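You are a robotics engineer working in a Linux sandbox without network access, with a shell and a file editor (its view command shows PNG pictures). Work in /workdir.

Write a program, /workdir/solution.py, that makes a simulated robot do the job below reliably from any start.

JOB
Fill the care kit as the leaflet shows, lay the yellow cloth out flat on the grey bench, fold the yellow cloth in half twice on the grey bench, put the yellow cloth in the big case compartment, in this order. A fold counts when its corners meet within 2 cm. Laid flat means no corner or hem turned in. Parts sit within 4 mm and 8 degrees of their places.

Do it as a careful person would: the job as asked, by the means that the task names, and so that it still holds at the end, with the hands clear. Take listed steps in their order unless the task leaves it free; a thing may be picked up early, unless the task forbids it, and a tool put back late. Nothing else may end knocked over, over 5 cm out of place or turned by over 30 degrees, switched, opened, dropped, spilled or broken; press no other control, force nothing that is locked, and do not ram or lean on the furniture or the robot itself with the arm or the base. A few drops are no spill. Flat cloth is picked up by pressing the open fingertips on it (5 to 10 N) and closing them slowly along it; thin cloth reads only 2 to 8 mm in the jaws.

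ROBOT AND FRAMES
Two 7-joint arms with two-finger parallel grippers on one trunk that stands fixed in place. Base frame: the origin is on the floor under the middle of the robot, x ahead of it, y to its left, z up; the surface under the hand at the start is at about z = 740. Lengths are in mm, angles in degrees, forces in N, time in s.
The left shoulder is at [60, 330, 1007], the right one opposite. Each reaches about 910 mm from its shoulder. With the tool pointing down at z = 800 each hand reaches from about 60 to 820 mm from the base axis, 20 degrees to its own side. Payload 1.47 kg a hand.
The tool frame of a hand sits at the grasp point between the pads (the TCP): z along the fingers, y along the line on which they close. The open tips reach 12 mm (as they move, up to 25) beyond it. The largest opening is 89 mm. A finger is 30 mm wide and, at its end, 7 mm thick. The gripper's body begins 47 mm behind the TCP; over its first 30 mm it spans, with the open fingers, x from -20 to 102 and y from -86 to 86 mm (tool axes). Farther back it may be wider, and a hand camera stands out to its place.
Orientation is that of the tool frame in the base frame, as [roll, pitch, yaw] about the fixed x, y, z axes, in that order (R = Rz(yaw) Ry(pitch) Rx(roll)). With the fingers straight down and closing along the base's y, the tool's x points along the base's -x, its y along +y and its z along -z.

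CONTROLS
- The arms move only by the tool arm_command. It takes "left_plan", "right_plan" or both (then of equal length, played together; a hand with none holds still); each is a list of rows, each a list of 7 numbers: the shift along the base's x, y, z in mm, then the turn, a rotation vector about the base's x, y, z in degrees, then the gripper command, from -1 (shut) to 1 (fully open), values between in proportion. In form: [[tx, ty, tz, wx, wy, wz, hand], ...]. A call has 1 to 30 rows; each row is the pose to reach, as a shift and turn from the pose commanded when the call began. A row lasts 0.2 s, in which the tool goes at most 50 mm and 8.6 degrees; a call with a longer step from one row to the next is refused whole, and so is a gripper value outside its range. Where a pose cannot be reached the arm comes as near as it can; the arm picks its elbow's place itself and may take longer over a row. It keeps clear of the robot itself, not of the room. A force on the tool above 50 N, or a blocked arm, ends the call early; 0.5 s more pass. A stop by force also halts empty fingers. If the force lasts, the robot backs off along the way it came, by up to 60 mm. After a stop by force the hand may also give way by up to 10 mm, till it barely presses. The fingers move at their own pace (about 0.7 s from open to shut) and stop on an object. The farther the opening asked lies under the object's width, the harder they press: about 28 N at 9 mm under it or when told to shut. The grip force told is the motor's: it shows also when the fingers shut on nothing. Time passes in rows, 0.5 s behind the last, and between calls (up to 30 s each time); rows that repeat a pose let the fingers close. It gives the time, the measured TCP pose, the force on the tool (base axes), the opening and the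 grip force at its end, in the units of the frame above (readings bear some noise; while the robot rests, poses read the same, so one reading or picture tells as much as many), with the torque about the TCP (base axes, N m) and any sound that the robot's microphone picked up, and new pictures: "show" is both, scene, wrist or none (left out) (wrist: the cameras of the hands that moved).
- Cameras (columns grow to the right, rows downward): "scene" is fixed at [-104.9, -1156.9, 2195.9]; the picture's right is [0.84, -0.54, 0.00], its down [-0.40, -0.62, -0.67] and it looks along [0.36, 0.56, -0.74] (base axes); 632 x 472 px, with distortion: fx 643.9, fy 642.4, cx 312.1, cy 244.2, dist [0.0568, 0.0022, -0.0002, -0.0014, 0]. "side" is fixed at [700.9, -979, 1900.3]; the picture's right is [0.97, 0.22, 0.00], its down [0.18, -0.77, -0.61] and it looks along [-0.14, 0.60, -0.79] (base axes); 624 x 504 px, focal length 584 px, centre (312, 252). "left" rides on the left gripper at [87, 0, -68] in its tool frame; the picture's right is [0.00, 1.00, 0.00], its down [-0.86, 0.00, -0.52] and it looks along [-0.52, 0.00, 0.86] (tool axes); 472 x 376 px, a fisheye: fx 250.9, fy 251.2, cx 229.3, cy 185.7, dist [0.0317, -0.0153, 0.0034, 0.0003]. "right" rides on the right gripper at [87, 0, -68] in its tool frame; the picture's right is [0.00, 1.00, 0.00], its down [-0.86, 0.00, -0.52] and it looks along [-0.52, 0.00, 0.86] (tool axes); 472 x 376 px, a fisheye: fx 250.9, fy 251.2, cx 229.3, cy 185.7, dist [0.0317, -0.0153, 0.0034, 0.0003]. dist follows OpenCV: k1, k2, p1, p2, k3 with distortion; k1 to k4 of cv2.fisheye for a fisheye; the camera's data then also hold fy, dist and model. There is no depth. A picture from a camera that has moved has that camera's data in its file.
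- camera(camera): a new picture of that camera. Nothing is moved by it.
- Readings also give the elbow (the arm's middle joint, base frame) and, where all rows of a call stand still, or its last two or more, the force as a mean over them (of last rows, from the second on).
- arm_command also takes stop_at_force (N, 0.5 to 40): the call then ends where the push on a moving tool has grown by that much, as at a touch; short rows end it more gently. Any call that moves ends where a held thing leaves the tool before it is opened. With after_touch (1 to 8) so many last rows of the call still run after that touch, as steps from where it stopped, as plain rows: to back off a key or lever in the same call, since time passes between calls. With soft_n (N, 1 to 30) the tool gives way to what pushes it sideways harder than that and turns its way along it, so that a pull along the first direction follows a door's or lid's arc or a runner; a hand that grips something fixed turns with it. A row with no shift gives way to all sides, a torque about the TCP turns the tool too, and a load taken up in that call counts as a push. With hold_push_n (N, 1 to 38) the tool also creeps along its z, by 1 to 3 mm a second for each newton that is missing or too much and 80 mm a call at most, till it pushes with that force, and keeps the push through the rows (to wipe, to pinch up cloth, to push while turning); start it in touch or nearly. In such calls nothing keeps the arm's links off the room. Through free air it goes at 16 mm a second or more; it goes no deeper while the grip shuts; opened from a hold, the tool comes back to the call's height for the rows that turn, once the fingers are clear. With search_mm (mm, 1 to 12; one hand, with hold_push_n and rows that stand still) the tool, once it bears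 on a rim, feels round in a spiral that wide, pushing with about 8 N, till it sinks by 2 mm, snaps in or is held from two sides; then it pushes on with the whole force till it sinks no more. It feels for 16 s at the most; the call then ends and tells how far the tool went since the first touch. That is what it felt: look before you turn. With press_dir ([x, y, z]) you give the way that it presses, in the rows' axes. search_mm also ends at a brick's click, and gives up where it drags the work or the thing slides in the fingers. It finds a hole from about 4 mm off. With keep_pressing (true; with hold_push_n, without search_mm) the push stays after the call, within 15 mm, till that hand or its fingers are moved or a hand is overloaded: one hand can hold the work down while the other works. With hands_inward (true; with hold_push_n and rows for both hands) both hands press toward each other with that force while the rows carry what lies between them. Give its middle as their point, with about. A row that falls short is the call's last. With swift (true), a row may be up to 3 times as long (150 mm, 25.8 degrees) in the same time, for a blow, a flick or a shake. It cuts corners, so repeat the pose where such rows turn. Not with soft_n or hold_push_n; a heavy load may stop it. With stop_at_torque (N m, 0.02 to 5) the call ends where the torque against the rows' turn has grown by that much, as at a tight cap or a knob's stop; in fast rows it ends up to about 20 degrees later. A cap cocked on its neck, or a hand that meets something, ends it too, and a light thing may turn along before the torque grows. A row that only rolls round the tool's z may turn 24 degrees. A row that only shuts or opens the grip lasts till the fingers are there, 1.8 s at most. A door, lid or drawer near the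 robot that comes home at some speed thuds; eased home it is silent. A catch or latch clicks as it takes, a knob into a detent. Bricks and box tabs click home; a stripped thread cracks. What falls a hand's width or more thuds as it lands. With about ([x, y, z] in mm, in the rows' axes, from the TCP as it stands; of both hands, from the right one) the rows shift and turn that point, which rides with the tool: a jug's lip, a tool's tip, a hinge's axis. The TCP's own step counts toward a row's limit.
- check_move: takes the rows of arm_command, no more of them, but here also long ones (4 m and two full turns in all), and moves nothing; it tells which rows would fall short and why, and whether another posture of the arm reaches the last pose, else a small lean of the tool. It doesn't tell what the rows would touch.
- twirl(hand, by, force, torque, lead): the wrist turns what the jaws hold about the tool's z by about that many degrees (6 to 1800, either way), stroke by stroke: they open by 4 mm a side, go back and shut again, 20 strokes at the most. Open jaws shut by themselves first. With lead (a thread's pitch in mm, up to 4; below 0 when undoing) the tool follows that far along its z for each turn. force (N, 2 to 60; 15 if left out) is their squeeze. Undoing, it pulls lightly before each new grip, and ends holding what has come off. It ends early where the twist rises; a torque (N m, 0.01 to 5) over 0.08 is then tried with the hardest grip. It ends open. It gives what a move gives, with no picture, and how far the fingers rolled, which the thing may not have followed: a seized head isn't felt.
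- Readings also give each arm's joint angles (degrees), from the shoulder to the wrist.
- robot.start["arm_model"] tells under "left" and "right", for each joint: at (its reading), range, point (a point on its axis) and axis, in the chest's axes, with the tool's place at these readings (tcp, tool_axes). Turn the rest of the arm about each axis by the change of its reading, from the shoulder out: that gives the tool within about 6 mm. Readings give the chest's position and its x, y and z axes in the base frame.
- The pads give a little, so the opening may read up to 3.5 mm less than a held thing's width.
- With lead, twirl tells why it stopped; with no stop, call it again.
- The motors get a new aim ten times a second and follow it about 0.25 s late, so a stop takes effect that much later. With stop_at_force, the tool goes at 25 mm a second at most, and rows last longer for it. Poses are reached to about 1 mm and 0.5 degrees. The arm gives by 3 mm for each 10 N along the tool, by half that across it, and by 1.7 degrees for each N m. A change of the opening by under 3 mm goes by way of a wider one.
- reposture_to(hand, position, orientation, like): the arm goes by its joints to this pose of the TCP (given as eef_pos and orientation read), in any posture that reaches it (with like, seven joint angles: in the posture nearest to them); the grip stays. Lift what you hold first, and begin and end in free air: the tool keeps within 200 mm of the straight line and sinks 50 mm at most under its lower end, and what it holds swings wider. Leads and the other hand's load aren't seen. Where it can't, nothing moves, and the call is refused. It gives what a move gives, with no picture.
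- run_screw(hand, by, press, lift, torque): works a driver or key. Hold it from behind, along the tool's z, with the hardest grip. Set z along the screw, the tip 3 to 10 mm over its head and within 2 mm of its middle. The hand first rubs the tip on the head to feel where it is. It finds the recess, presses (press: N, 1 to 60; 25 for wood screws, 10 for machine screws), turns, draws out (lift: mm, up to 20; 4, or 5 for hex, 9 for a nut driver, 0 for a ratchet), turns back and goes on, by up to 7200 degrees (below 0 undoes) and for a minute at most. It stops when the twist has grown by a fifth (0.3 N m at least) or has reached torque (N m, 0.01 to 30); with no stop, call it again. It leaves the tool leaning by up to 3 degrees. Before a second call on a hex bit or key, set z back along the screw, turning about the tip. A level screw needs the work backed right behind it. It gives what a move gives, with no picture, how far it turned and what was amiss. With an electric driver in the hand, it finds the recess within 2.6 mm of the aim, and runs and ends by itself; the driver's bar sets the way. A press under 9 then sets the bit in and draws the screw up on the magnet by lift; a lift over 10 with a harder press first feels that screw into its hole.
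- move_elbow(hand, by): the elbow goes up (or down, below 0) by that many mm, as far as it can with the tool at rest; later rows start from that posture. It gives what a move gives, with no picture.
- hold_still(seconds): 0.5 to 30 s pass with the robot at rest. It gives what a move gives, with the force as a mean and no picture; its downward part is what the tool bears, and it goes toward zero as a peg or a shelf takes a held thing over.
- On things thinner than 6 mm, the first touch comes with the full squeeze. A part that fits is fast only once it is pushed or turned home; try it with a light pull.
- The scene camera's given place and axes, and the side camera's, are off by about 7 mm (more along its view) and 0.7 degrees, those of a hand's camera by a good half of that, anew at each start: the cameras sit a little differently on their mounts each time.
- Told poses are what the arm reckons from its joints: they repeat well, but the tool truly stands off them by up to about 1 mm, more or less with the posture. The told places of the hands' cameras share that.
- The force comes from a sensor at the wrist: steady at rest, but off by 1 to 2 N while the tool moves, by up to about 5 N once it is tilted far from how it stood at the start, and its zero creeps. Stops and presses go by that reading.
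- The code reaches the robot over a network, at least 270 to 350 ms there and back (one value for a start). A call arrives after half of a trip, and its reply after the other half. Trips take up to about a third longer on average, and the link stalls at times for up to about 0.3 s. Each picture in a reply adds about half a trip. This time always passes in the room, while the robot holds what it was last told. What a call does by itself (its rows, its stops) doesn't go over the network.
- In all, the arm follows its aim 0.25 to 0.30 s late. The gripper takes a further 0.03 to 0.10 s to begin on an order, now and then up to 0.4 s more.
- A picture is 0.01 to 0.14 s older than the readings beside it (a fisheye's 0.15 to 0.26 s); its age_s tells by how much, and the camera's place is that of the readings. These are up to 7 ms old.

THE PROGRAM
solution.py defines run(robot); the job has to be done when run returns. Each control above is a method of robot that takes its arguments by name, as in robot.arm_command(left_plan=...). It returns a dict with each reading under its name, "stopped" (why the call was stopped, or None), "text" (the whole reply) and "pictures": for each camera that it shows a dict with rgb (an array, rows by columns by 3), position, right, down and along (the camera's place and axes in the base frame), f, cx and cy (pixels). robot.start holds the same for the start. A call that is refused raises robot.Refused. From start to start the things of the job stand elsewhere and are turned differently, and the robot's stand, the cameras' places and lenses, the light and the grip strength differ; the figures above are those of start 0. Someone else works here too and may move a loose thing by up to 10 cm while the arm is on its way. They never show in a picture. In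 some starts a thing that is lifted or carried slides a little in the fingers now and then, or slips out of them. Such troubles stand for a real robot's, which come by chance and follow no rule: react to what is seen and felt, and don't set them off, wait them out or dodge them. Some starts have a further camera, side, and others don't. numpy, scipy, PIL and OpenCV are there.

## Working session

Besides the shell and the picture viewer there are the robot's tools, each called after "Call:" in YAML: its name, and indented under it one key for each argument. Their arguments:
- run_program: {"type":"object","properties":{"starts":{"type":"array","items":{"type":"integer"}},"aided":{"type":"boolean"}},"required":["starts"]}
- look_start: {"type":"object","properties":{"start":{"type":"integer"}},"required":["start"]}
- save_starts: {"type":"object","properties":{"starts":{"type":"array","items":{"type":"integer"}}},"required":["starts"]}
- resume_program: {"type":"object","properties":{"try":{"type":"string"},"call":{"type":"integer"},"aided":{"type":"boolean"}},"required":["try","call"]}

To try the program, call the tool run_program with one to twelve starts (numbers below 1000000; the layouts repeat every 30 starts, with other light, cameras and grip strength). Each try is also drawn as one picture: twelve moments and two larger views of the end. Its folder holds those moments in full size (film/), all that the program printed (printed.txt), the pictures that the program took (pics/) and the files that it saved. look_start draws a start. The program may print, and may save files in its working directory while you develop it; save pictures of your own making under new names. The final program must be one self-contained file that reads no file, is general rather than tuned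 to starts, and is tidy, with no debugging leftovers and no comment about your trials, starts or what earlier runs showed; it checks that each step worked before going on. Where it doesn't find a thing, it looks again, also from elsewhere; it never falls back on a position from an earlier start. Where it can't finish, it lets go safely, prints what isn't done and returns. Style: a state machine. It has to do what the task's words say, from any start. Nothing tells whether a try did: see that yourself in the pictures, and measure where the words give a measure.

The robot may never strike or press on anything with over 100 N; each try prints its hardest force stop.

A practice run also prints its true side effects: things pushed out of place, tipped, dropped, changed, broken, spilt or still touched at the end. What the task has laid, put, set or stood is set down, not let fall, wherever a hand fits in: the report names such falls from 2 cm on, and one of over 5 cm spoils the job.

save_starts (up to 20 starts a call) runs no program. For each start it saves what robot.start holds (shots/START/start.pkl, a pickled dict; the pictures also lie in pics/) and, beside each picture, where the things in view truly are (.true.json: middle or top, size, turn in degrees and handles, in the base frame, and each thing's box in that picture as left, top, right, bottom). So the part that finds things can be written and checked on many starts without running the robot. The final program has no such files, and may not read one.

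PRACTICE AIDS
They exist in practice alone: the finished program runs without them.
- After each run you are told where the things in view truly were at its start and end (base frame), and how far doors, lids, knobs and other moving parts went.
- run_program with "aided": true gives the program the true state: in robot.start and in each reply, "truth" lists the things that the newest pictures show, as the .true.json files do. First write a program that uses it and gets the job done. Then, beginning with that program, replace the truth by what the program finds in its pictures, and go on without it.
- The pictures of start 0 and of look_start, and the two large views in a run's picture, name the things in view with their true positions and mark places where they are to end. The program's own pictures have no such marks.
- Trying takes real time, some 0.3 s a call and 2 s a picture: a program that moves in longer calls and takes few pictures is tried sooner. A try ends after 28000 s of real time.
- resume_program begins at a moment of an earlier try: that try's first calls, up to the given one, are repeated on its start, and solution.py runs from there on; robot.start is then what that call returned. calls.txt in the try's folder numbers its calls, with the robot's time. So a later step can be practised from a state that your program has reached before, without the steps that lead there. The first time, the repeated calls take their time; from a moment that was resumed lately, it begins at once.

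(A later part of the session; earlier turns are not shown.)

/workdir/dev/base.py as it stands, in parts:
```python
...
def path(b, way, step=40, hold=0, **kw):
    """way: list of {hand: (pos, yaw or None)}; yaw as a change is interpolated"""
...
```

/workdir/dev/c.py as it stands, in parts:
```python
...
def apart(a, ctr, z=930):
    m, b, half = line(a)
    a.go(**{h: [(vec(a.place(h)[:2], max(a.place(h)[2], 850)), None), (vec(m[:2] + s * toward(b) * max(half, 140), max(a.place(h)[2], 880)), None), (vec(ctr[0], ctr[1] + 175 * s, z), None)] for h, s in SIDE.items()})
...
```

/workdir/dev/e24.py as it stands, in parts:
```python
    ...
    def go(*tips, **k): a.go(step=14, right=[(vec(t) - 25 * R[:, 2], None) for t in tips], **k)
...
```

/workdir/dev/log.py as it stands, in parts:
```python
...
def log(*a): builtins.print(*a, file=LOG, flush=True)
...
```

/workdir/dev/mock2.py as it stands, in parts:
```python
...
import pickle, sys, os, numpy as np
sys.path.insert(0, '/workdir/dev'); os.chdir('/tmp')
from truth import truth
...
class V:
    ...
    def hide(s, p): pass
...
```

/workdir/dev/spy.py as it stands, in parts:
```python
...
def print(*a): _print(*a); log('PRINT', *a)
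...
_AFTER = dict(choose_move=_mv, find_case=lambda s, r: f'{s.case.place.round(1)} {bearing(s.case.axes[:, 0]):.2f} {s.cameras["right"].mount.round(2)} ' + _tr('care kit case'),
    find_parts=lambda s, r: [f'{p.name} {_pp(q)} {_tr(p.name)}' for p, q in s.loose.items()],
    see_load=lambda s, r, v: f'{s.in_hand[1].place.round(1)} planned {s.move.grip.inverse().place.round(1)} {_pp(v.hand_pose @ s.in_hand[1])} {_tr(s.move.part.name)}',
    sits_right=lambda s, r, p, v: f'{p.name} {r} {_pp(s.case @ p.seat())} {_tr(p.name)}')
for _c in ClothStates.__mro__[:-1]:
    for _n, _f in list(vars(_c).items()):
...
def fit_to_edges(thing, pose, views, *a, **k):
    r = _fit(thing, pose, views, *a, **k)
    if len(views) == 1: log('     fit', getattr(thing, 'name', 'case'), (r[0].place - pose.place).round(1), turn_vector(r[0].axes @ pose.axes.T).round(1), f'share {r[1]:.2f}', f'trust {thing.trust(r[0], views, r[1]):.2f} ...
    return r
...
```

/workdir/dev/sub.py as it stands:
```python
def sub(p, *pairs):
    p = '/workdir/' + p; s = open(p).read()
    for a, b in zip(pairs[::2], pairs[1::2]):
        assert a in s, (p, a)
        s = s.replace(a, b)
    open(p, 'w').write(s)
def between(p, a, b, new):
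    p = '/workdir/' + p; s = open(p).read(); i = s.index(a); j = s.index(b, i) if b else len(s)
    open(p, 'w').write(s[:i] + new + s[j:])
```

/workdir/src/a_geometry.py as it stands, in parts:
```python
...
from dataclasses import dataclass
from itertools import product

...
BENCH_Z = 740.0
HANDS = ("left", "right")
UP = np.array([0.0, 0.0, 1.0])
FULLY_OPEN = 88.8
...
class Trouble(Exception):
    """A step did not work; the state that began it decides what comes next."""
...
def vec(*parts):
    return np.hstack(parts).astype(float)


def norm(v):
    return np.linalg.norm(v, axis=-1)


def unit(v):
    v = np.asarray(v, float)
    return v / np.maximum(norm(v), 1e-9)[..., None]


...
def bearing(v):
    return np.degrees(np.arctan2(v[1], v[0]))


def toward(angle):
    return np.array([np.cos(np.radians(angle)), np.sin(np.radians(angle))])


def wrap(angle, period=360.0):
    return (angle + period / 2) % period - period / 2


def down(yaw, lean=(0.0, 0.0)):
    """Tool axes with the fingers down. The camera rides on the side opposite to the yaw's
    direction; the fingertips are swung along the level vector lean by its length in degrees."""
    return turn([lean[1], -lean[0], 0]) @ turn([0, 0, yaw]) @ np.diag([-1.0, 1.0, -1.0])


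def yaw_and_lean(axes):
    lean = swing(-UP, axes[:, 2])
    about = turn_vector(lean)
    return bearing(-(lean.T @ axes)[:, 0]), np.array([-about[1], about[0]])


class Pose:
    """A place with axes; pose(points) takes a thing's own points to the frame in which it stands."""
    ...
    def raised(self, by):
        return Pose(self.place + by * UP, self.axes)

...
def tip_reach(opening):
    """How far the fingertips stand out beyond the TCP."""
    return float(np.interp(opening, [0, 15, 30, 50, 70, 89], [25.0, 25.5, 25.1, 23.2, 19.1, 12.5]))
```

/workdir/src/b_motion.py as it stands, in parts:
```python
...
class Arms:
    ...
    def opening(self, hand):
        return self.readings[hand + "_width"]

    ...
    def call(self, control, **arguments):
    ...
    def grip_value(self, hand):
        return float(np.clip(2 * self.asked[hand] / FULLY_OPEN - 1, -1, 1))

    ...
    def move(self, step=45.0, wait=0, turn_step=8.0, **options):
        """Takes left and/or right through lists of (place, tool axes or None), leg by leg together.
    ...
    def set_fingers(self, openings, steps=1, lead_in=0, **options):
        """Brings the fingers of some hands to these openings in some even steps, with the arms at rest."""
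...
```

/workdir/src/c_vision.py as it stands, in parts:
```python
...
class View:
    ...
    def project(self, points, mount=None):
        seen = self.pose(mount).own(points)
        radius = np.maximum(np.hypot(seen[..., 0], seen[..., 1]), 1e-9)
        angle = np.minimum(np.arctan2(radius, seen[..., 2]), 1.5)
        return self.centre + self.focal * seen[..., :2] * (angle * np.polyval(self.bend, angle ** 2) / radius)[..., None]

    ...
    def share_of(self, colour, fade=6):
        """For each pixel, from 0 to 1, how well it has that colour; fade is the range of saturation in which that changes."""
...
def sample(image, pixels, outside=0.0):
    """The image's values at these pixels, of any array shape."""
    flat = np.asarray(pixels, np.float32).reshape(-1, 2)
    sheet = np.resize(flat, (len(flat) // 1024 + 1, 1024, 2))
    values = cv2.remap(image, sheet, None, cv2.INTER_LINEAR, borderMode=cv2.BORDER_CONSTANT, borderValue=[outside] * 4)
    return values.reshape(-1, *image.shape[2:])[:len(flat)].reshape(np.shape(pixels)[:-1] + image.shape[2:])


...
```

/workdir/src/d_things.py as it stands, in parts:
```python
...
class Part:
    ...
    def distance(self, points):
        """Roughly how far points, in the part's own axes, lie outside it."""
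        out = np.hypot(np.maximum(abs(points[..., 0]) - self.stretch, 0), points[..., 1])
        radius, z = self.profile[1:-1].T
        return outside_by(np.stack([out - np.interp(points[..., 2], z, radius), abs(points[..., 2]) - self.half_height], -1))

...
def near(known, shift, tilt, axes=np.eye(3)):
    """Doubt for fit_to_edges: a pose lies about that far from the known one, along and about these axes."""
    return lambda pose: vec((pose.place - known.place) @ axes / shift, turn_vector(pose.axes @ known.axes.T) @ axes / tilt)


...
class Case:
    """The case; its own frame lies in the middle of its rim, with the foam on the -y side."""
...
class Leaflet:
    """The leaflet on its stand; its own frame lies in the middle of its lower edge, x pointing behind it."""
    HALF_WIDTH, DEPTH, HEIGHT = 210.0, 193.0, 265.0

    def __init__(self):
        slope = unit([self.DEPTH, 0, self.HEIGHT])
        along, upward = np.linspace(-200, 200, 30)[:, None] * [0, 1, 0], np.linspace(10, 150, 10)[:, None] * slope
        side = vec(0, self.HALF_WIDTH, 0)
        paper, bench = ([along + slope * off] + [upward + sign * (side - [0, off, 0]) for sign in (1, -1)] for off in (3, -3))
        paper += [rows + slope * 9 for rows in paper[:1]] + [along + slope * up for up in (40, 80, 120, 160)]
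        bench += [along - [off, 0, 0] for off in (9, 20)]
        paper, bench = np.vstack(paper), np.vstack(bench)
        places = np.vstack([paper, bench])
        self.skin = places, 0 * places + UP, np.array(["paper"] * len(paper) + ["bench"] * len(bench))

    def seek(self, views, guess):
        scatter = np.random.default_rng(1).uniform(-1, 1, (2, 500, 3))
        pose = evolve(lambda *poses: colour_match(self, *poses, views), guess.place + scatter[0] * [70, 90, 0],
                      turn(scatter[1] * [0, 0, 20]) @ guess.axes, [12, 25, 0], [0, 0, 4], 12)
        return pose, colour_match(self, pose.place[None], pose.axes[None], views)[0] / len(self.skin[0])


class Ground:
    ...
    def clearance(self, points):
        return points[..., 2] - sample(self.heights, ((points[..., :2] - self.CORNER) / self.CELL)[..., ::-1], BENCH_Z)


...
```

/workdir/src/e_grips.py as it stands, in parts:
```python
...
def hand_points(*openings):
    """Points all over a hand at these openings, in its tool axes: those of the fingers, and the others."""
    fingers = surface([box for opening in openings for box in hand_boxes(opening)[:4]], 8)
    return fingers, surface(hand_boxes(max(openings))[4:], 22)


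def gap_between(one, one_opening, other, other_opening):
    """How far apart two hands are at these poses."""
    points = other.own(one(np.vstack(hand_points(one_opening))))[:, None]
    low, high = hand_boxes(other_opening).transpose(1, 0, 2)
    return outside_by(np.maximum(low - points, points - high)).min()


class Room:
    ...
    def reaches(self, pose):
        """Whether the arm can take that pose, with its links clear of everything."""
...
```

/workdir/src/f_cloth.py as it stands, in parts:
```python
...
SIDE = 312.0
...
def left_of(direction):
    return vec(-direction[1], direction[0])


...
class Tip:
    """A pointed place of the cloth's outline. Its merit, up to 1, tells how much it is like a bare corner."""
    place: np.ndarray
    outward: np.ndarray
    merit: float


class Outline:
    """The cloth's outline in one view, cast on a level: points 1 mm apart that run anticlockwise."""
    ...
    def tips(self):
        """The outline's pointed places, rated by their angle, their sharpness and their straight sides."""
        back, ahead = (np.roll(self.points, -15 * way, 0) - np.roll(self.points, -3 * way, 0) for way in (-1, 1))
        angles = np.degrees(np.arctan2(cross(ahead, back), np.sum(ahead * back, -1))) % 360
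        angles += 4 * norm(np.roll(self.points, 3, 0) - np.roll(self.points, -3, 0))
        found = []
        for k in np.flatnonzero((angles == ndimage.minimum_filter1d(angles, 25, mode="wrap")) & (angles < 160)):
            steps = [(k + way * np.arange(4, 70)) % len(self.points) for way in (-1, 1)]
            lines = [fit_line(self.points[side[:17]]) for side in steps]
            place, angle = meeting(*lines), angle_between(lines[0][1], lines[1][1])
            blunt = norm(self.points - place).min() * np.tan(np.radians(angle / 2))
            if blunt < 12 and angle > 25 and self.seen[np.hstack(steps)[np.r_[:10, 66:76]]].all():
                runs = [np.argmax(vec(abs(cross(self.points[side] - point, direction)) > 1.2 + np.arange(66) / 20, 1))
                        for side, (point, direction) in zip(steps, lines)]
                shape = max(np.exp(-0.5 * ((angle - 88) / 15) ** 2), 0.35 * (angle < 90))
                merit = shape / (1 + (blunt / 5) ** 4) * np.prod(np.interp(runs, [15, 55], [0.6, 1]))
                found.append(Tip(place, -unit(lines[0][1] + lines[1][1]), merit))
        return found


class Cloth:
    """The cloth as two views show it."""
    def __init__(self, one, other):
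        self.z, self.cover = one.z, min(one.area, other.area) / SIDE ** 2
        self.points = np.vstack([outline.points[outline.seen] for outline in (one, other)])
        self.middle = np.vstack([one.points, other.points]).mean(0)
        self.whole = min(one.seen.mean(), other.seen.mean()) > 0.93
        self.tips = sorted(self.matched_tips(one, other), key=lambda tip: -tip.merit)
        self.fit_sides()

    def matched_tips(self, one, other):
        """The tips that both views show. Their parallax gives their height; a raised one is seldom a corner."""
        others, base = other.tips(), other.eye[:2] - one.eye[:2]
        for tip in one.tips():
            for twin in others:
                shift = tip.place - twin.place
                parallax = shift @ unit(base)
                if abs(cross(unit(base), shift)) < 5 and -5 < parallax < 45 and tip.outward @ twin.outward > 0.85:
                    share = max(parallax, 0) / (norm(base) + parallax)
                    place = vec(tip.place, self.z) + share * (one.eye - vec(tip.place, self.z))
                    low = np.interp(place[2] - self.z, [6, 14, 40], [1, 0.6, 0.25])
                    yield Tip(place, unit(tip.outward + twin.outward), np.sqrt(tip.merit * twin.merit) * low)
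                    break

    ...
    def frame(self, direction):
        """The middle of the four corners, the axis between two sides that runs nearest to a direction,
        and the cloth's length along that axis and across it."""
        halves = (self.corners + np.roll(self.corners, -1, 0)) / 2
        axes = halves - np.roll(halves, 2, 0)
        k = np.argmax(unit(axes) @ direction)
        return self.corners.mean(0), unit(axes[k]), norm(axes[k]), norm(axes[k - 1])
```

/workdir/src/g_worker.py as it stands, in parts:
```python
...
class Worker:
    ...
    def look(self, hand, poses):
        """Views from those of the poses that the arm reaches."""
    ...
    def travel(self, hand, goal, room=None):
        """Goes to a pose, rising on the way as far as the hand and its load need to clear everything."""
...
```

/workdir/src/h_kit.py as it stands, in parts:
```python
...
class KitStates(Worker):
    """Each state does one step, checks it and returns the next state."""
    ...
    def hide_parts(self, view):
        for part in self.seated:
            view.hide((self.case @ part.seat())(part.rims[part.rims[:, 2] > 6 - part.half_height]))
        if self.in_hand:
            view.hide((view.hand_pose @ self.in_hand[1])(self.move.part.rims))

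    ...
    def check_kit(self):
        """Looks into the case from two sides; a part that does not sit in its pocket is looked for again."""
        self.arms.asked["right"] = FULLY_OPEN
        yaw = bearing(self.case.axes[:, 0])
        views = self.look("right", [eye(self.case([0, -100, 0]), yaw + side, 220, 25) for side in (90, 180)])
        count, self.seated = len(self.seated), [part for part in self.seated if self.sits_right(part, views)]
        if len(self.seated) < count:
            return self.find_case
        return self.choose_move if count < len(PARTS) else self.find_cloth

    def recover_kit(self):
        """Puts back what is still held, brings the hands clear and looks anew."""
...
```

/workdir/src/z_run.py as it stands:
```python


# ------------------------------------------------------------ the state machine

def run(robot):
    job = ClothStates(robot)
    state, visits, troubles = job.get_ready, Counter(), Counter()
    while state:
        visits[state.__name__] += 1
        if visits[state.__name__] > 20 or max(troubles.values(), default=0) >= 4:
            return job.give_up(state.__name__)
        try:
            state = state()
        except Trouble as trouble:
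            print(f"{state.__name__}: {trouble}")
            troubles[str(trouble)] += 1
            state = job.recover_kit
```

View /workdir/v/a.png

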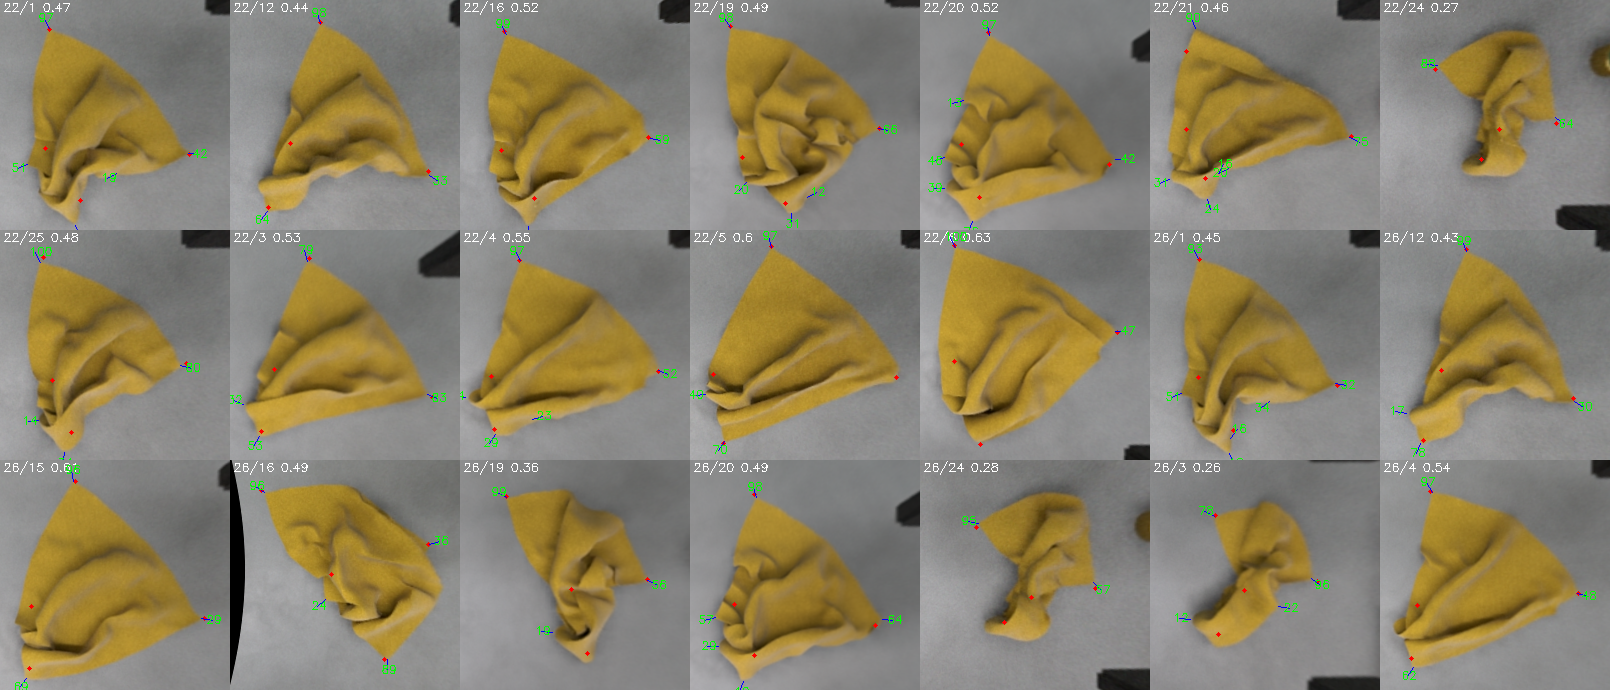

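```bash
cd /workdir; grep "CLOTH\|GAP" runs/043_start5/log.txt | cut -c1-130 | tail -12; cat > src/i_cloth.py <<'E'


# ------------------------------------------------------ ways of handling cloth

SIDE_OF = {"left": 1, "right": -1}
AHEAD, LEFTWARD = vec(1, 0), vec(0, 1)


def behind_tips(tips, opening=0.0):
    """The tool's pose that brings the fingertips to a pose."""
    return tips @ Pose([0, 0, -tip_reach(opening)])


def overhead(x, y):
    return eye((x, y, BENCH_Z), 270, 380, 20)


def abreast(middle, half, across, yaws, lean=(0.0, 0.0)):
    """The poses of two shut hands whose fingertips lie to both sides of a middle, on a line with that bearing."""
    return {hand: behind_tips(Pose(vec(middle) + vec(toward(across), 0) * half * side, down(yaws[hand], lean)))
            for hand, side in SIDE_OF.items()}


def wheeled(poses, middle, yaws):
    """The way on which two shut hands come abreast round a new middle and to these yaws, keeping their distance."""
    left, right = (poses[hand]([0, 0, tip_reach(0)]) for hand in HANDS)
    before = {hand: yaw_and_lean(poses[hand].axes)[0] for hand in HANDS}
    across = bearing(left - right)
    return [abreast((left + right) / 2 * (1 - f) + f * vec(middle), norm(left - right) / 2, across + f * wrap(90 - across),
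                    {hand: before[hand] + f * wrap(yaws[hand] - before[hand]) for hand in HANDS}) for f in (0.25, 0.5, 0.75, 1)]


def legs(way):
    return {hand: [poses[hand] for poses in way] for hand in way[0]}


class ClothWorker(KitStates):
    """The ways of seeing, pressing, pinching and carrying the cloth that its states share."""

    def __init__(self, robot):
        super().__init__(robot)
        self.cloth = self.front = self.brink = self.zone = self.spots = self.goal = self.open_end = None
        self.folds = self.smoothings = 0
        self.missed = []
        self.random = np.random.default_rng(0)

    def outline(self, view, z):
        on_bench = lambda place: self.front - 80 < place[0] < self.front + 850 and self.brink - 1350 < place[1] < self.brink + 80
        view.hide(self.leaflet(Leaflet.CORNERS))
        self.hide_parts(view)
        return Outline(view, z, on_bench)

    def see_cloth(self, place, z):
        """Measures the cloth from two places over it; None if it is not near that place."""
        self.arms.asked["left"], room, cloth = FULLY_OPEN, self.room("left"), None
        for _ in range(3):
            y = place[1]
            x = next((x for x in np.arange(max(place[0] + 60, 450), 430, -20) if room.reaches(overhead(x, y))), 450)
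            poses = sorted([overhead(x, y), overhead(x - 150, y)], key=lambda pose: norm(pose.place - self.arms.place("left")))
            outlines = [self.outline(view, z) for view in self.look("left", poses)]
            if len(outlines) < 2 or not all(outline.area for outline in outlines):
                break
            cloth = Cloth(*outlines)
            if norm(cloth.middle - place) < (90 if cloth.whole else 15):
                break
            place = cloth.middle
        return cloth

    def fits(self, hand, tips, opening):
        """Whether a hand can come down with its fingertips to that pose."""
        room, pose = self.room(hand), behind_tips(tips, opening)
        clear = room.snug.clearance(pose(hand_points(opening)[1])).min() > 8
        return clear and room.reaches(pose) and room.reaches(pose.raised(90))

    def ways_onto(self, hand, tip, inset, opening):
        """The fingertip poses, the best first, in which a hand can stand astride a tip of the cloth."""
        place = vec(tip.place[:2] - inset * tip.outward, BENCH_Z)
        spots = [Pose(place, down(bearing(tip.outward) + more)) for more in (180, 0, 160, 200, -20, 20)]
        return [spot for spot in spots if self.fits(hand, spot, opening)]

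    def way_in(self, spots, opening):
        """How two hands come over their spots: they turn their wrists while they are far apart."""
        x, y, _ = np.mean([spot.place for spot in spots.values()], 0)
        wide = {hand: Pose([min(x, 520), y + 175 * SIDE_OF[hand], BENCH_Z + 170], spots[hand].axes) for hand in HANDS}
        return wide, {hand: behind_tips(spots[hand], opening).raised(90) for hand in HANDS}

    def fit_together(self, spots, opening):
        wide, over = self.way_in(spots, opening)
        way = [[Pose(wide[hand].place * (1 - f) + over[hand].place * f, over[hand].axes) for hand in HANDS] for f in (0.5, 0.75, 1)]
        return all(gap_between(left, opening, right, opening) > 12 for left, right in way)

    def come_down(self, spots, opening, check=False):
        """Sets the fingertips of one hand or both just over their spots. With check, it first makes sure
        from close by that the cloth lies as it was seen."""
        arms = self.arms
        for hand in spots:
            arms.asked[hand] = opening
        if len(spots) == 2:
            wide, over = self.way_in(spots, opening)
            arms.go(**{hand: [(wide[hand].place, None), wide[hand], over[hand]] for hand in HANDS})
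        else:
            for hand, spot in spots.items():
                self.travel(hand, behind_tips(spot, opening).raised(90))
        if check:
            view = self.view("left")
            view.hide(arms.pose("right")(np.vstack(hand_points(opening))))
            if self.cloth.strays_from(self.outline(view, self.cloth.z)) > 5:
                raise Trouble("the cloth is no longer where it was seen")
        arms.go(**{hand: [behind_tips(spot, opening).raised(25)] for hand, spot in spots.items()})
        arms.go(**{hand: [behind_tips(spot, opening).raised(4)] for hand, spot in spots.items()}, step=11)

    def press(self, hands, force, opening, shifts=None, spin=0.0, pace=6.0):
        """Presses the fingertips on the cloth, and meanwhile brings them to an opening, shifts and spins them."""
        arms, plans = self.arms, {}
        shifts = shifts or {hand: np.zeros(2) for hand in hands}
        count = int(np.clip(max(max(norm(shifts[hand]) / pace, abs(opening - arms.asked[hand]) / 8) for hand in hands) + abs(spin) / 7, 2, 25))
        for hand in hands:
            first, plans[hand + "_plan"] = arms.asked[hand], []
            for f in np.clip(np.arange(-3, count + 2) / count, 0, 1):
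                arms.asked[hand] = first + f * (opening - first)
                plans[hand + "_plan"].append([*map(float, vec(f * shifts[hand], 0, 0, 0, f * spin)), arms.grip_value(hand)])
        arms.call("arm_command", hold_push_n=force, **plans)

    def lift(self, hands, by):
        self.arms.move(**{hand: [self.arms.pose(hand).raised(by)] for hand in hands}, step=12)

    def holds_cloth(self, hand):
        return self.arms.asked[hand] == 0 and self.arms.opening(hand) > 0.9

    def pinch(self, spots, opening, force, check=False):
        """Picks the cloth up at these spots."""
        self.come_down(spots, opening, check)
        self.press(spots, force, 0)
        self.lift(spots, 22)
        empty = [hand for hand in spots if not self.holds_cloth(hand)]
        if empty:
            self.missed += [spots[hand].place[:2] for hand in empty]
            self.arms.go(**{hand: [self.arms.pose(hand).raised(-14)] for hand in spots}, step=12)
            self.unpinch(list(spots))
            raise Trouble(f"the {empty[0]} hand did not get hold of the cloth")
        self.missed = []

    def unpinch(self, hands):
        """Opens the fingers on the bench, which spreads what they held."""
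        self.press(hands, 4, 50)
        self.lift(hands, 40)

    def slide(self, place, yaw, opening, shift, spin):
        """Pushes the folded cloth along under the left hand's fingertips."""
        self.come_down({"left": Pose(vec(place, self.cloth.z - 3), down(yaw))}, opening, check=True)
        self.press(["left"], 4, opening, {"left": shift}, spin, pace=15)
        self.lift(["left"], 45)

    def lead(self, *stations, **options):
        """Takes the left hand's shut fingertips through stations: a place and a lean toward the right."""
        self.arms.go(left=[behind_tips(Pose(station[:3], down(180, -LEFTWARD * station[3]))) for station in stations], **options)

    def scoop(self, x):
        """Takes the end of the cloth that hangs over the bench's left edge between the fingers; returns the
        fingertips' station."""
        arms, tool = self.arms, down(180, -LEFTWARD * 55)
        upward = tool[:, 1] * np.sign(tool[2, 1])

        def lower_tip_at(out, up, opening=80.0):
            return behind_tips(Pose(vec(x, self.brink + out, BENCH_Z + up) + upward * opening / 2, tool), opening)

        arms.asked["left"] = 80.0
        arms.go(left=[lower_tip_at(75, 90), lower_tip_at(75, -20)])
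        arms.go(left=[lower_tip_at(60, -43), lower_tip_at(16, -43)], step=14)
        arms.go(left=[lower_tip_at(4, -43), lower_tip_at(4, 0)], step=5, stop_at_force=8)
        rows, place = [], arms.place("left")
        for arms.asked["left"] in (70, 60, 50, 40, 30, 20, 10, 0, 0, 0, 0):
            rows.append([*map(float, lower_tip_at(4, 0, arms.asked["left"]).place - place), 0, 0, 0, arms.grip_value("left")])
        arms.call("arm_command", left_plan=rows)
        if not self.holds_cloth("left"):
            raise Trouble("the fingers did not close on the cloth's end")
        return vec(arms.pose("left")([0, 0, tip_reach(0)]), 55)

    def rest_right_hand(self, y=40):
        place = self.arms.place("right")
        rest = vec(400, self.board.place[1] + y, 1000)
        if norm(place - rest) > 10:
            self.arms.go(right=[(vec(place[0], place[1] - 60, max(place[2], BENCH_Z + 150)), None), (rest, None)])


# ----------------------------------------------------------- states: the cloth

class ClothStates(ClothWorker):
    """Each state does one step and returns the next state; judge_cloth checks what came of it."""

    def measure_bench(self):
        """Learns from the case how the left camera sits, finds the bench's front and left edges,
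        and chooses where the cloth is to be laid out."""
        self.arms.asked["left"] = FULLY_OPEN
        self.arms.go(right=[(self.arms.place("right") * [1, 1, 0] + 1000 * UP, None), (vec(330, self.case.place[1] - 310, 1000), None)])
        room = self.room("left")
        sights = [eye(self.case([0, y, 0]), yaw, height, slant) for y, yaw, height, slant in
                  ((20, 270, 230, 45), (60, 230, 300, 40), (60, 290, 200, 52), (110, 250, 280, 50), (150, 300, 220, 55))]
        views = self.look("left", [sight for sight in sights if room.reaches(sight)][:3])
        for view in views:
            self.hide_parts(view)
        if not views or fit_to_edges(Case(), self.case, views, near(self.case, 0.5, 0.05), (10, 5, 3, 2), remount=True)[1] < 0.5:
            raise Trouble("the left camera does not see the case")
        place = vec(420, self.case.place[1] + 690)
        for _ in range(3):
            view, = self.look("left", [overhead(*place)])
            to_front, to_brink = bench_end(view, place + [30, -50], -AHEAD), bench_end(view, place - [0, 100], LEFTWARD)
            if to_front and to_brink and 200 < to_brink < 280:
                self.front, self.brink = place[0] + 30 - to_front, place[1] - 100 + to_brink
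                self.zone = self.choose_zone()
                return self.find_cloth
            place[1] += to_brink - 240 if to_brink else 150
        raise Trouble("the bench's edges are not in sight")

    def choose_zone(self):
        """The place for the middle of the laid cloth's far hem: beside the board, in reach of both hands."""
        for y, x in product(self.board.place[1] + [420, 400, 380], self.front + np.arange(380, 300, -15)):
            if self.fits("right", Pose([x + 20, y - 145, BENCH_Z], down(135)), 50):
                break
        return vec(x, y)

    def find_cloth(self):
        for y in (self.zone[1] + 130, self.brink - 150, self.zone[1] - 200, self.zone[1] - 450):
            self.rest_right_hand(min(40, y - self.board.place[1] - 330))
            self.cloth = self.see_cloth(vec(520, y), BENCH_Z + 2)
            if self.cloth:
                self.goal = self.cloth.middle
                return self.judge_cloth if self.folds else self.choose_step
        raise Trouble("the cloth is not in sight")

    def judge_cloth(self):
        """Looks at the cloth where the last step should have left it."""
        self.rest_right_hand()
        self.cloth = self.see_cloth(self.goal, BENCH_Z + (2, 4, 7)[self.folds])
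        return self.choose_step if self.cloth else self.find_cloth

    def choose_step(self):
        """Goes on if the cloth's outline shows that the steps so far have worked, else back to laying it out."""
        cloth = self.cloth
        if self.folds == 2 and cloth.measures(SIDE / 2, SIDE / 2):
            return self.turn_packet
        if self.folds and cloth.measures(SIDE, SIDE / 2):
            self.folds = 1
            return self.slide_strip
        self.folds = 0
        if cloth.lies_flat():
            return self.fold_once
        if cloth.shows_all_corners() and self.smoothings < 5:
            return self.smooth_cloth
        return self.choose_corners

    def choose_corners(self):
        """Picks the two tips that are most like the ends of one hem, and a way to get both in hand."""
        doubt = {tip: self.random.uniform(0.9, 1) * 0.6 ** sum(norm(place - tip.place[:2]) < 45 for place in self.missed)
                 for tip in self.cloth.tips}
        inset = 24 + 5 * (len(self.missed) % 3)
        plans = []
        for worth, left, right in sorted(((worth * doubt[a] * doubt[b], a, b) for worth, a, b in self.cloth.hems()), key=lambda hem: -hem[0])[:4]:
            spots = self.plan_pair(left, right, inset)
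            if spots:
                plans.append((worth, spots, None, self.lay_out))
            for tip, aim in ((right, self.zone - [80, 60]), (left, self.zone + [-40, 150])):
                shift = np.clip(aim - tip.place[:2], [-120, -260], [120, 260])
                ways = self.ways_onto("left", tip, inset, 40)
                if ways and norm(shift) > 60:
                    plans.append((0.7 * worth, {"left": ways[0]}, ways[0].place[:2] + shift, self.fetch_corner))
                    break
        if not plans:
            return self.gather_cloth
        _, self.spots, self.goal, state = max(plans, key=lambda plan: plan[0])
        return state

    def plan_pair(self, left, right, inset):
        """Where both hands can pinch these tips, and the yaws in which they are to lay them down."""
        for pair in product(self.ways_onto("left", left, inset, 38), self.ways_onto("right", right, inset, 38)):
            spots = dict(zip(HANDS, pair))
            yaws = {hand: 180 + 45 * SIDE_OF[hand] + wrap(yaw_and_lean(spots[hand].axes)[0] - bearing(tip.outward) - 90) + 90 - 180
                    for hand, tip in zip(HANDS, (left, right))}
            way = wheeled({hand: behind_tips(spots[hand]) for hand in HANDS}, vec(430, self.zone[1], BENCH_Z + 110), yaws)
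            if self.fit_together(spots, 38) and all(gap_between(poses["left"], 0, poses["right"], 0) > 8 and
                                                    all(self.room(hand).reaches(poses[hand]) for hand in HANDS) for poses in way):
                return spots, way, yaws
        return None

    def fetch_corner(self):
        """Draws a corner along the bench with the left hand, to where it can be taken for laying out."""
        self.pinch(self.spots, 40, 7)
        self.arms.go(left=[(vec(self.goal, BENCH_Z + 35), None), (vec(self.goal, BENCH_Z + 29), None)], step=25)
        self.unpinch(["left"])
        self.goal = (self.cloth.middle + self.goal - self.spots["left"].place[:2] + self.cloth.middle) / 2
        return self.judge_cloth

    def lay_out(self):
        """Takes two corners, pulls the hem between them straight, lets the cloth hang from it
        and draws it out over the bench."""
        arms, (spots, way, yaws), (x, y) = self.arms, self.spots, self.zone
        self.pinch(spots, 38, 7)
        self.lift(HANDS, 50)
        arms.go(**legs(way), step=30, wait=1)
        arms.move(**legs([abreast(vec(430, y, BENCH_Z + 110), 165, 90, yaws)]), step=4, stop_at_force=1.5)
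        half = (arms.place("left")[1] - arms.place("right")[1]) / 2 - 3
        arms.go(**legs([abreast(vec(225, y, BENCH_Z + 305), half, 90, yaws)]), step=30, wait=4)
        arms.go(**legs([abreast(vec(240, y, BENCH_Z + 285), half, 90, yaws), abreast(vec(x, y, BENCH_Z + 4), half, 90, yaws)]), step=28, wait=1)
        self.unpinch(HANDS)
        self.goal, self.smoothings = self.zone - [130, 0], 0
        return self.judge_cloth

    def smooth_cloth(self):
        """Strokes two corners, the far and the near ones in turn, out to where a flat cloth has them."""
        cloth, spots, shifts = self.cloth, {}, {}
        out = cloth.frame(AHEAD)[1] * (-1) ** self.smoothings
        left = left_of(out) * (-1) ** self.smoothings
        self.smoothings += 1
        corners = sorted((tip.place[:2] for tip in cloth.corner_tips()), key=lambda place: place @ out)
        pair = sorted(corners[2:], key=lambda place: -place @ left)
        hem = out * max(corners[1] @ out + SIDE + 3, corners[3] @ out + 8) + left * (np.mean(pair, 0) @ left)
        for (hand, side), corner in zip(SIDE_OF.items(), pair):
            ways = self.ways_onto(hand, Tip(corner, unit(out + side * left), 1), 25, 24)
            if not ways:
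                return self.choose_corners
            spots[hand], shifts[hand] = ways[0], hem + side * left * (SIDE / 2 + 2) - corner
        self.come_down(spots, 24)
        self.press(HANDS, 3, 50, shifts)
        self.lift(HANDS, 40)
        self.goal = cloth.middle
        return self.judge_cloth

    def gather_cloth(self):
        raise Trouble("no corner of the cloth can be taken")

    def fold_x(self):
        return max(self.front + 98, 350)

    def fold_once(self):
        """Lifts the cloth by its middle line, so that its halves hang together, and lays them down."""
        arms, (middle, across, length, _) = self.arms, self.cloth.frame(LEFTWARD)
        yaws = {"left": 270, "right": 90}
        spots = {hand: Pose(vec(middle + side * across * (length / 2 - 18), BENCH_Z), down(yaws[hand] + bearing(across) - 90))
                 for hand, side in SIDE_OF.items()}
        if not all(self.fits(hand, spots[hand], 40) for hand in HANDS):
            return self.choose_corners
        self.pinch(spots, 40, 5, check=True)
        x, y, top = self.fold_x() + 75, self.zone[1], BENCH_Z + 137
        arms.go(**{hand: [(vec(arms.place(hand)[:2], top + 45), None)] for hand in HANDS}, step=25)
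        arms.go(**legs(wheeled({hand: arms.pose(hand) for hand in HANDS}, vec(x - 177, y, top + 20), yaws)), step=30, wait=3)
        stations = ((-177, top + 8, 0), (-162, top - 12, 0), (-50, BENCH_Z + 25, 20), (0, BENCH_Z + 5.5, 25))
        arms.go(**legs([abreast((x + ahead, y, z), length / 2 - 18, 90, yaws, -AHEAD * lean) for ahead, z, lean in stations]), step=18, wait=1)
        arms.set_fingers({hand: 16 for hand in HANDS})
        arms.go(**{hand: [arms.pose(hand) @ Pose([0, 0, -40])] for hand in HANDS}, step=12)
        self.goal, self.folds = vec(x - 75, y), 1
        return self.judge_cloth

    def slide_strip(self):
        """Slides the once folded cloth till one end hangs over the bench's left edge."""
        middle, along, length, _ = self.cloth.frame(self.cloth.long_way(LEFTWARD))
        end, aim, askew = middle + along * length / 2, vec(self.fold_x(), self.brink + 30), wrap(90 - bearing(along))
        if (abs(aim - end) < [15, 8]).all() and abs(askew) < 4:
            return self.fold_again
        self.slide(end - 52 * along, 270 - askew, 80, aim - 52 * LEFTWARD - end + 52 * along, askew)
        self.goal = aim - [0, SIDE / 2]
        return self.judge_cloth

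    def fold_again(self):
        """Takes the overhanging end and brings it over, in an arc, on to the other end."""
        arms, (middle, along, length, _) = self.arms, self.cloth.frame(LEFTWARD)
        end, other_end = middle + along * length / 2, middle - along * length / 2
        first = self.scoop(end[0] - along[0] * (end[1] - self.brink))
        last = vec(other_end + along * (end[1] - self.brink + 11), BENCH_Z + 12, -38)
        arc = np.radians(np.linspace(15, 180, 12))
        stations = first + np.outer((1 - np.cos(arc)) / 2, last - first) + np.outer(np.sin(arc), [0, 0, 115, 0])
        stations[:, 3] = np.interp(arc, [0, np.pi], [first[3], last[3]])
        self.lead(*stations[:6], step=22)
        self.lead(*stations[6:], step=15, wait=1)
        arms.set_fingers({"left": 10})
        arms.go(left=[(arms.place("left") + away, None) for away in ([0, -35, 8], [0, -45, 60])], step=10)
        self.goal, self.folds, self.open_end = other_end + along * SIDE / 4, 2, -along
        return self.judge_cloth

    def turn_packet(self):
        """Turns the twice folded cloth on the bench till the end with its four hems hangs over the edge."""
        middle, self.open_end, length, _ = self.cloth.frame(self.open_end)
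        aim, spin = vec(self.fold_x(), self.brink + 34 - length / 2), wrap(-bearing(self.open_end)) + 90
        if (abs(aim - middle) < [15, 8]).all() and abs(spin) < 5:
            return self.carry_packet
        self.slide(middle, 270 - spin, 70, aim - middle, spin)
        self.goal, self.open_end = aim, LEFTWARD
        return self.judge_cloth

    def carry_packet(self):
        """Takes the folded cloth by its hems, lets it hang into the big compartment and lays it down there."""
        arms, aside = self.arms, 18
        arms.go(right=[(vec(330, self.case.place[1] - 310, 1000), None)])
        x, y, z, lean = self.scoop(self.cloth.frame(LEFTWARD)[0][0] + aside)
        self.lead((x, y - 14, z + 60, lean), (x, y - 64, z + 160, lean), step=20, wait=2)
        stations = [vec(self.case([aside, y, z]), lean) for y, z, lean in
                    ((240, 148, 55), (0, 143, 55), (-12, 115, 55), (2, 90, 55), (95, 18, 42), (120, -4, 32), (122, -12, 28))]
        self.lead(*stations[:2], step=35, wait=4)
        self.lead(*stations[2:], step=12, wait=1)
        arms.set_fingers({"left": 14})
        arms.go(left=[(arms.place("left") + away, None) for away in ([0, 22, 22], [0, 35, 80])], step=10)
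        return self.check_case

    def check_case(self):
        """Looks whether the cloth lies folded in the big compartment."""
        self.cloth = self.see_cloth(self.case([0, 140, 0])[:2], BENCH_Z + 24)
        if self.cloth and self.cloth.measures(SIDE / 2, SIDE / 2):
            print("The job is done.")
        return None

    def recover(self):
        """Lays down what is still held, brings the hands clear and looks anew."""
        if self.zone is None:
            return self.recover_kit()
        arms = self.arms
        if arms.place("left")[2] < BENCH_Z + 60 and arms.place("left")[1] > self.brink - 20 and arms.tool("left")[1, 2] < -0.5:
            arms.set_fingers({"left": 80})
            arms.move(left=[(arms.place("left") + away, None) for away in ([0, 0, -20], [0, 70, -20], [0, 70, 100])], step=20)
        holding = [hand for hand in HANDS if self.holds_cloth(hand)]
        if holding:
            shift = np.clip(self.zone[0] - max(arms.place(hand)[0] for hand in holding), -200, 300)
            arms.move(**{hand: [(vec(arms.place(hand)[:2] + [shift, 0], BENCH_Z + 30), None)] for hand in holding}, step=25)
            self.unpinch(holding)
        arms.move(**{hand: [(vec(arms.place(hand)[:2], max(arms.place(hand)[2], BENCH_Z + 140)), None)] for hand in HANDS})
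        return self.find_cloth

    def give_up(self, state):
        print("Not done:", state)
E
python - <<'E'
import sys; sys.path.insert(0,'/workdir/dev')
from sub import *
sub('src/d_things.py', '''    HALF_WIDTH, DEPTH, HEIGHT = 210.0, 193.0, 265.0
''', '''    HALF_WIDTH, DEPTH, HEIGHT = 210.0, 193.0, 265.0
    CORNERS = np.array([[0, -HALF_WIDTH, 0], [0, HALF_WIDTH, 0], [DEPTH, HALF_WIDTH, HEIGHT], [DEPTH, -HALF_WIDTH, HEIGHT]])
''')
sub('src/f_cloth.py', '''    outward: np.ndarray
    merit: float
''', '''    outward: np.ndarray
    merit: float
    along: int = 0
''', "merit))\n        return found", "merit, k))\n        return found", "twin.merit) * low)", "twin.merit) * low, tip.along)",
"        self.whole =", "        self.girth, self.whole = len(one.points),",
'''        return self.corners.mean(0), unit(axes[k]), norm(axes[k]), norm(axes[k - 1])
''', '''        return self.corners.mean(0), unit(axes[k]), norm(axes[k]), norm(axes[k - 1])

    def long_way(self, direction):
        """The direction of the longest side, the way round that is nearer to the given one."""
        side = unit(np.roll(self.corners, -1, 0) - self.corners)[np.argmax(self.lengths)]
        return side * np.sign(side @ direction)

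    def strays_from(self, outline):
        """How far another outline runs from this one."""
        if not outline.area or not outline.seen.any():
            return np.inf
        return np.median(norm(outline.points[outline.seen][::5, None] - self.points).min(1))

    def lies_flat(self):
        diagonals = norm(self.corners[:2] - self.corners[2:])
        return self.lengths.min() > SIDE - 9 and np.ptp(diagonals) < 12 and self.ragged < 6 and self.clipped < 7

    def measures(self, length, width):
        """Whether the outline is that of a neat fold of this size."""
        over = np.sort(self.lengths) - [width, width, length, length]
        return -20 < over.min() and over.max() < 20 and self.ragged < 18

    def corner_tips(self):
        """The best tip at each of the four corners that has one."""
        return [tips[0] for tips in ([tip for tip in self.tips if norm(tip.place[:2] - corner) < 35] for corner in self.corners) if tips]

    def shows_all_corners(self):
        return self.cover > 0.75 and sum(tip.merit > 0.2 for tip in self.corner_tips()) == 4

    def hems(self):
        """Pairs of tips that may be the ends of one hem, the left one first, and how likely that is."""
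        for pair in combinations(self.tips[:6], 2):
            left, right = sorted(pair, key=lambda tip: -tip.place[1])
            way = abs(wrap(left.along - right.along, self.girth))
            if 70 < norm(left.place - right.place) < SIDE + 25:
                yield left.merit * right.merit * np.interp(way, [100, 260, 340, 500], [0.3, 1, 1, 0.3]), left, right


def bench_end(view, start, outward):
    """How far the bench goes on from a place along a direction; None if the view shows no edge there."""
    points = start + np.arange(400.0)[:, None, None] * outward + np.c_[-90:91:6] * left_of(outward)
    pixels = view.project(np.insert(points, 2, BENCH_Z, axis=2))
    bare = sample(cv2.erode(view.clear * (view.share_of("yellow") < 0.1), np.ones((13, 13))), pixels) > 0.99
    change = norm(ndimage.gaussian_filter1d(np.log(sample(view.rgb, pixels) + 10), 2, axis=0, order=1))
    steps = np.ma.median(np.ma.array(change, mask=~bare), axis=1).filled(0) * (bare.sum(1) > 6)
    peaks = np.flatnonzero((steps == ndimage.maximum_filter1d(steps, 11)) & (steps > 0.04))
    return next((k + np.average([-2, -1, 0, 1, 2], weights=steps[k - 2:k + 3] ** 4) for k in peaks if 5 < k < 395), None)
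''')
sub('src/a_geometry.py', 'import product', 'import combinations, product')
sub('src/h_kit.py', 'else self.find_cloth', 'else self.measure_bench')
sub('src/z_run.py', 'job.recover_kit', 'job.recover', '>= 4', '>= 6', '> 20', '> 40')
open('/workdir/dev/clothonly.py','w').write('''
KitStates.choose_move = lambda s: s.measure_bench
''')
open('/workdir/dev/kitonly.py','w').write('''
ClothStates.measure_bench = lambda s: print('KIT DONE')
''')
sub('dev/spy.py', '''for _c in ClothStates''', '''def _ct(s=None):
    t = TRUTH.get('yellow cloth')
    if not t: return ''
    c = np.array(t['own_corners']); g = ' '.join(f'{i}{j}:{int(norm(c[i] - c[j]))}' for i, j in ((0, 3), (1, 2), (0, 1), (2, 3), (0, 2), (1, 3)) if norm(c[i] - c[j]) < 60)
    return f"TRUE {t['lies_open']} z{t['top_z']:.0f} {c.astype(int).tolist()} GAPS {g}"
def _sc(s, c, *a):
    if not c: return 'NONE ' + _ct()
    return (f'f{s.folds} cover {c.cover:.2f} whole {c.whole} len {c.lengths.round().astype(int).tolist()} rag {c.ragged:.1f} clip {c.clipped:.1f} quad {c.corners.round().astype(int).tolist()} tips '
            + ' '.join(f'({t.place[0]:.0f},{t.place[1]:.0f},{t.place[2]:.0f}):{t.merit:.2f}' for t in c.tips[:5]) + '\\n        ' + _ct())
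_AFTER.update(see_cloth=_sc, measure_bench=lambda s, r: f"front {s.front:.1f} brink {s.brink:.1f} zone {s.zone.round()} case {s.case.place.round(1)} mount {s.cameras['left'].mount.round(3).tolist()}",
              pinch=lambda s, r, spots, *a: [(h, spots[h].place[:2].round().tolist(), s.arms.opening(h)) for h in spots], scoop=lambda s, r, *a: (r.round(1), s.arms.opening('left')))
for _c in ClothStates''')
E
grep -n "def find_case" -B3 -A3 src/h_kit.py | head -3; cat dev/mock2.py | head -60
```

```text
GAP turned {'03': 5, '12': 7, '01': 17, '23': 20, '02': 15, '13': 22}
CLOTH gripped [[494, 612, 745], [487, 624, 757], [492, 620, 763], [494, 608, 743]] 0.26 764.0
CLOTH hang [[487, 561, 895], [485, 561, 914], [490, 557, 918], [441, 572, 870]] 0.12 918.0
GAP hang {'03': 53, '12': 7, '01': 19, '23': 70, '02': 23, '13': 63}
CLOTH over [[417, -235, 923], [416, -235, 942], [421, -239, 947], [373, -223, 900]] 0.1 947.0
GAP over {'03': 51, '12': 8, '01': 19, '23': 69, '02': 24, '13': 61}
CLOTH touch [[417, -233, 870], [416, -232, 889], [421, -237, 893], [380, -220, 848]] 0.15 893.0
GAP touch {'03': 44, '12': 8, '01': 19, '23': 63, '02': 23, '13': 55}
CLOTH in [[422, -119, 776], [415, -117, 795], [422, -122, 796], [421, -122, 772]] 0.24 800.0
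GAP in {'03': 5, '12': 8, '01': 20, '23': 24, '02': 20, '13': 24}
CLOTH case [[424, -113, 759], [417, -100, 760], [422, -103, 765], [423, -118, 758]] 0.26 777.0
GAP case {'03': 5, '12': 7, '01': 14, '23': 16, '02': 11, '13': 19}
13-            self.arms.reposture(hand, *PARKED[hand])
14-        return self.find_case
15-
"""Kinematic stand-in for the kit states: python3 dev/mock2.py START..."""
import pickle, sys, os, numpy as np
sys.path.insert(0, '/workdir/dev'); os.chdir('/tmp')
from truth import truth
src = open('/workdir/solution.py').read(); exec(src)
FOUND = pickle.load(open('/workdir/dev/found.pkl', 'rb'))
class Mock:
    class Refused(Exception): pass
    def __init__(s, i):
        s.start = pickle.load(open(f'/workdir/shots/{i}/start.pkl', 'rb'))
        s.r = {k: v for k, v in s.start.items() if k not in ('pictures', 'arm_model')}
        s.m = {h: ArmModel(s.start, h) for h in HANDS}; s.rows = 0
    def reply(s, text=''): return dict(s.r, stopped=None, text=text, pictures={})
    def put(s, h, p, R, q):
        s.r[h + '_eef_pos'] = [round(float(x), 1) for x in p]; s.r[h + '_orientation'] = list(Rotation.from_matrix(R).as_euler('xyz', degrees=True)); s.r[h + '_joint angles'] = list(q)
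    def arm_command(s, show=None, **k):
        text = ''
        for h in HANDS:
            if h + '_plan' not in k: continue
            rows = np.array(k[h + '_plan']); s.rows += len(rows) + 4
            assert 1 <= len(rows) <= 30 and np.linalg.norm(np.diff(np.vstack([np.zeros(7), rows])[:, :3], axis=0), axis=1).max() <= 50
            p0 = np.array(s.r[h + '_eef_pos']); R0 = Rotation.from_euler('xyz', s.r[h + '_orientation'], degrees=True).as_matrix(); Rl = R0
            for row in rows:
                p, R = p0 + row[:3], turn(row[3:6]) @ R0; assert norm(turn_vector(R @ Rl.T)) < 8.6; Rl = R
                q = s.m[h].solve(p, R, np.array(s.r[h + '_joint angles']) * [1, 1, 0.7, 1, 1, 1, 1], 1)
                if q is None: text += f'{h} hand out of reach {p.round()} {yaw_and_lean(R)}'; break
                s.put(h, p, R, q); s.r[h + '_width'] = (row[6] + 1) * 44.4 or 2 * JOB[0].move.part.radius
        return s.reply(text)
    def reposture_to(s, hand, position, orientation, like):
        s.put(hand, position, Rotation.from_euler('xyz', orientation, degrees=True).as_matrix(), like); return s.reply()
JOB = [None]
class V:
    def __init__(s, p): s.hand_pose = p
    def hide(s, p): pass
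def _view(s, hand): JOB[0] = s; return V(s.arms.pose(hand))
Worker.view = _view; fit_to_edges = lambda t, p, *a, **k: (p, 1.0); Part.trust = lambda *a: 1.0
for i in map(int, sys.argv[1:]):
    LOG = open(f'/tmp/mock_log{i}.txt', 'w'); T = truth(i); b = T['big case compartment']['top']; C = level_pose(b[0], b[1] - 63, 782, 0)
    Case.seek = lambda *a: (C, 1.0)
    if i in FOUND: L = Pose(*FOUND[i]['leaflet']); W = {k: Pose(*v) for k, v in FOUND[i]['parts'].items()}
    else:
        L = C @ Pose([345, 0, -42]); W = {}
        for p in PARTS:
            t = T.get(p.name)
            W[p.name] = Pose(t['centre'], turn([0, 0, t['yaw']]) @ turn([0, t['tilt'], 0])) if t else C @ Pose([0, -400, -42 + p.half_height])
    Leaflet.seek = lambda *a: (L, 1.0); Part.seek = lambda s, *a: (W[s.name], 1.0)
    m = Mock(i); t = time.time(); _print = lambda *a: None; run(m); LOG.close()
    lines = open(f'/tmp/mock_log{i}.txt').read().split('\n')
    sys.stdout.write(f'{i} rows {m.rows} cpu {time.time()-t:.0f} ' + ' | '.join(l[6:90] if 'CRASH' not in l else '\n'.join(lines[k:k+20]) for k, l in enumerate(lines) if 'PRINT' in l) + ' ' + ' '.join(l[6:] for l in lines if l.startswith(('STATE set_', 'STATE hand'))) + '\n'); sys.stdout.flush()
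```

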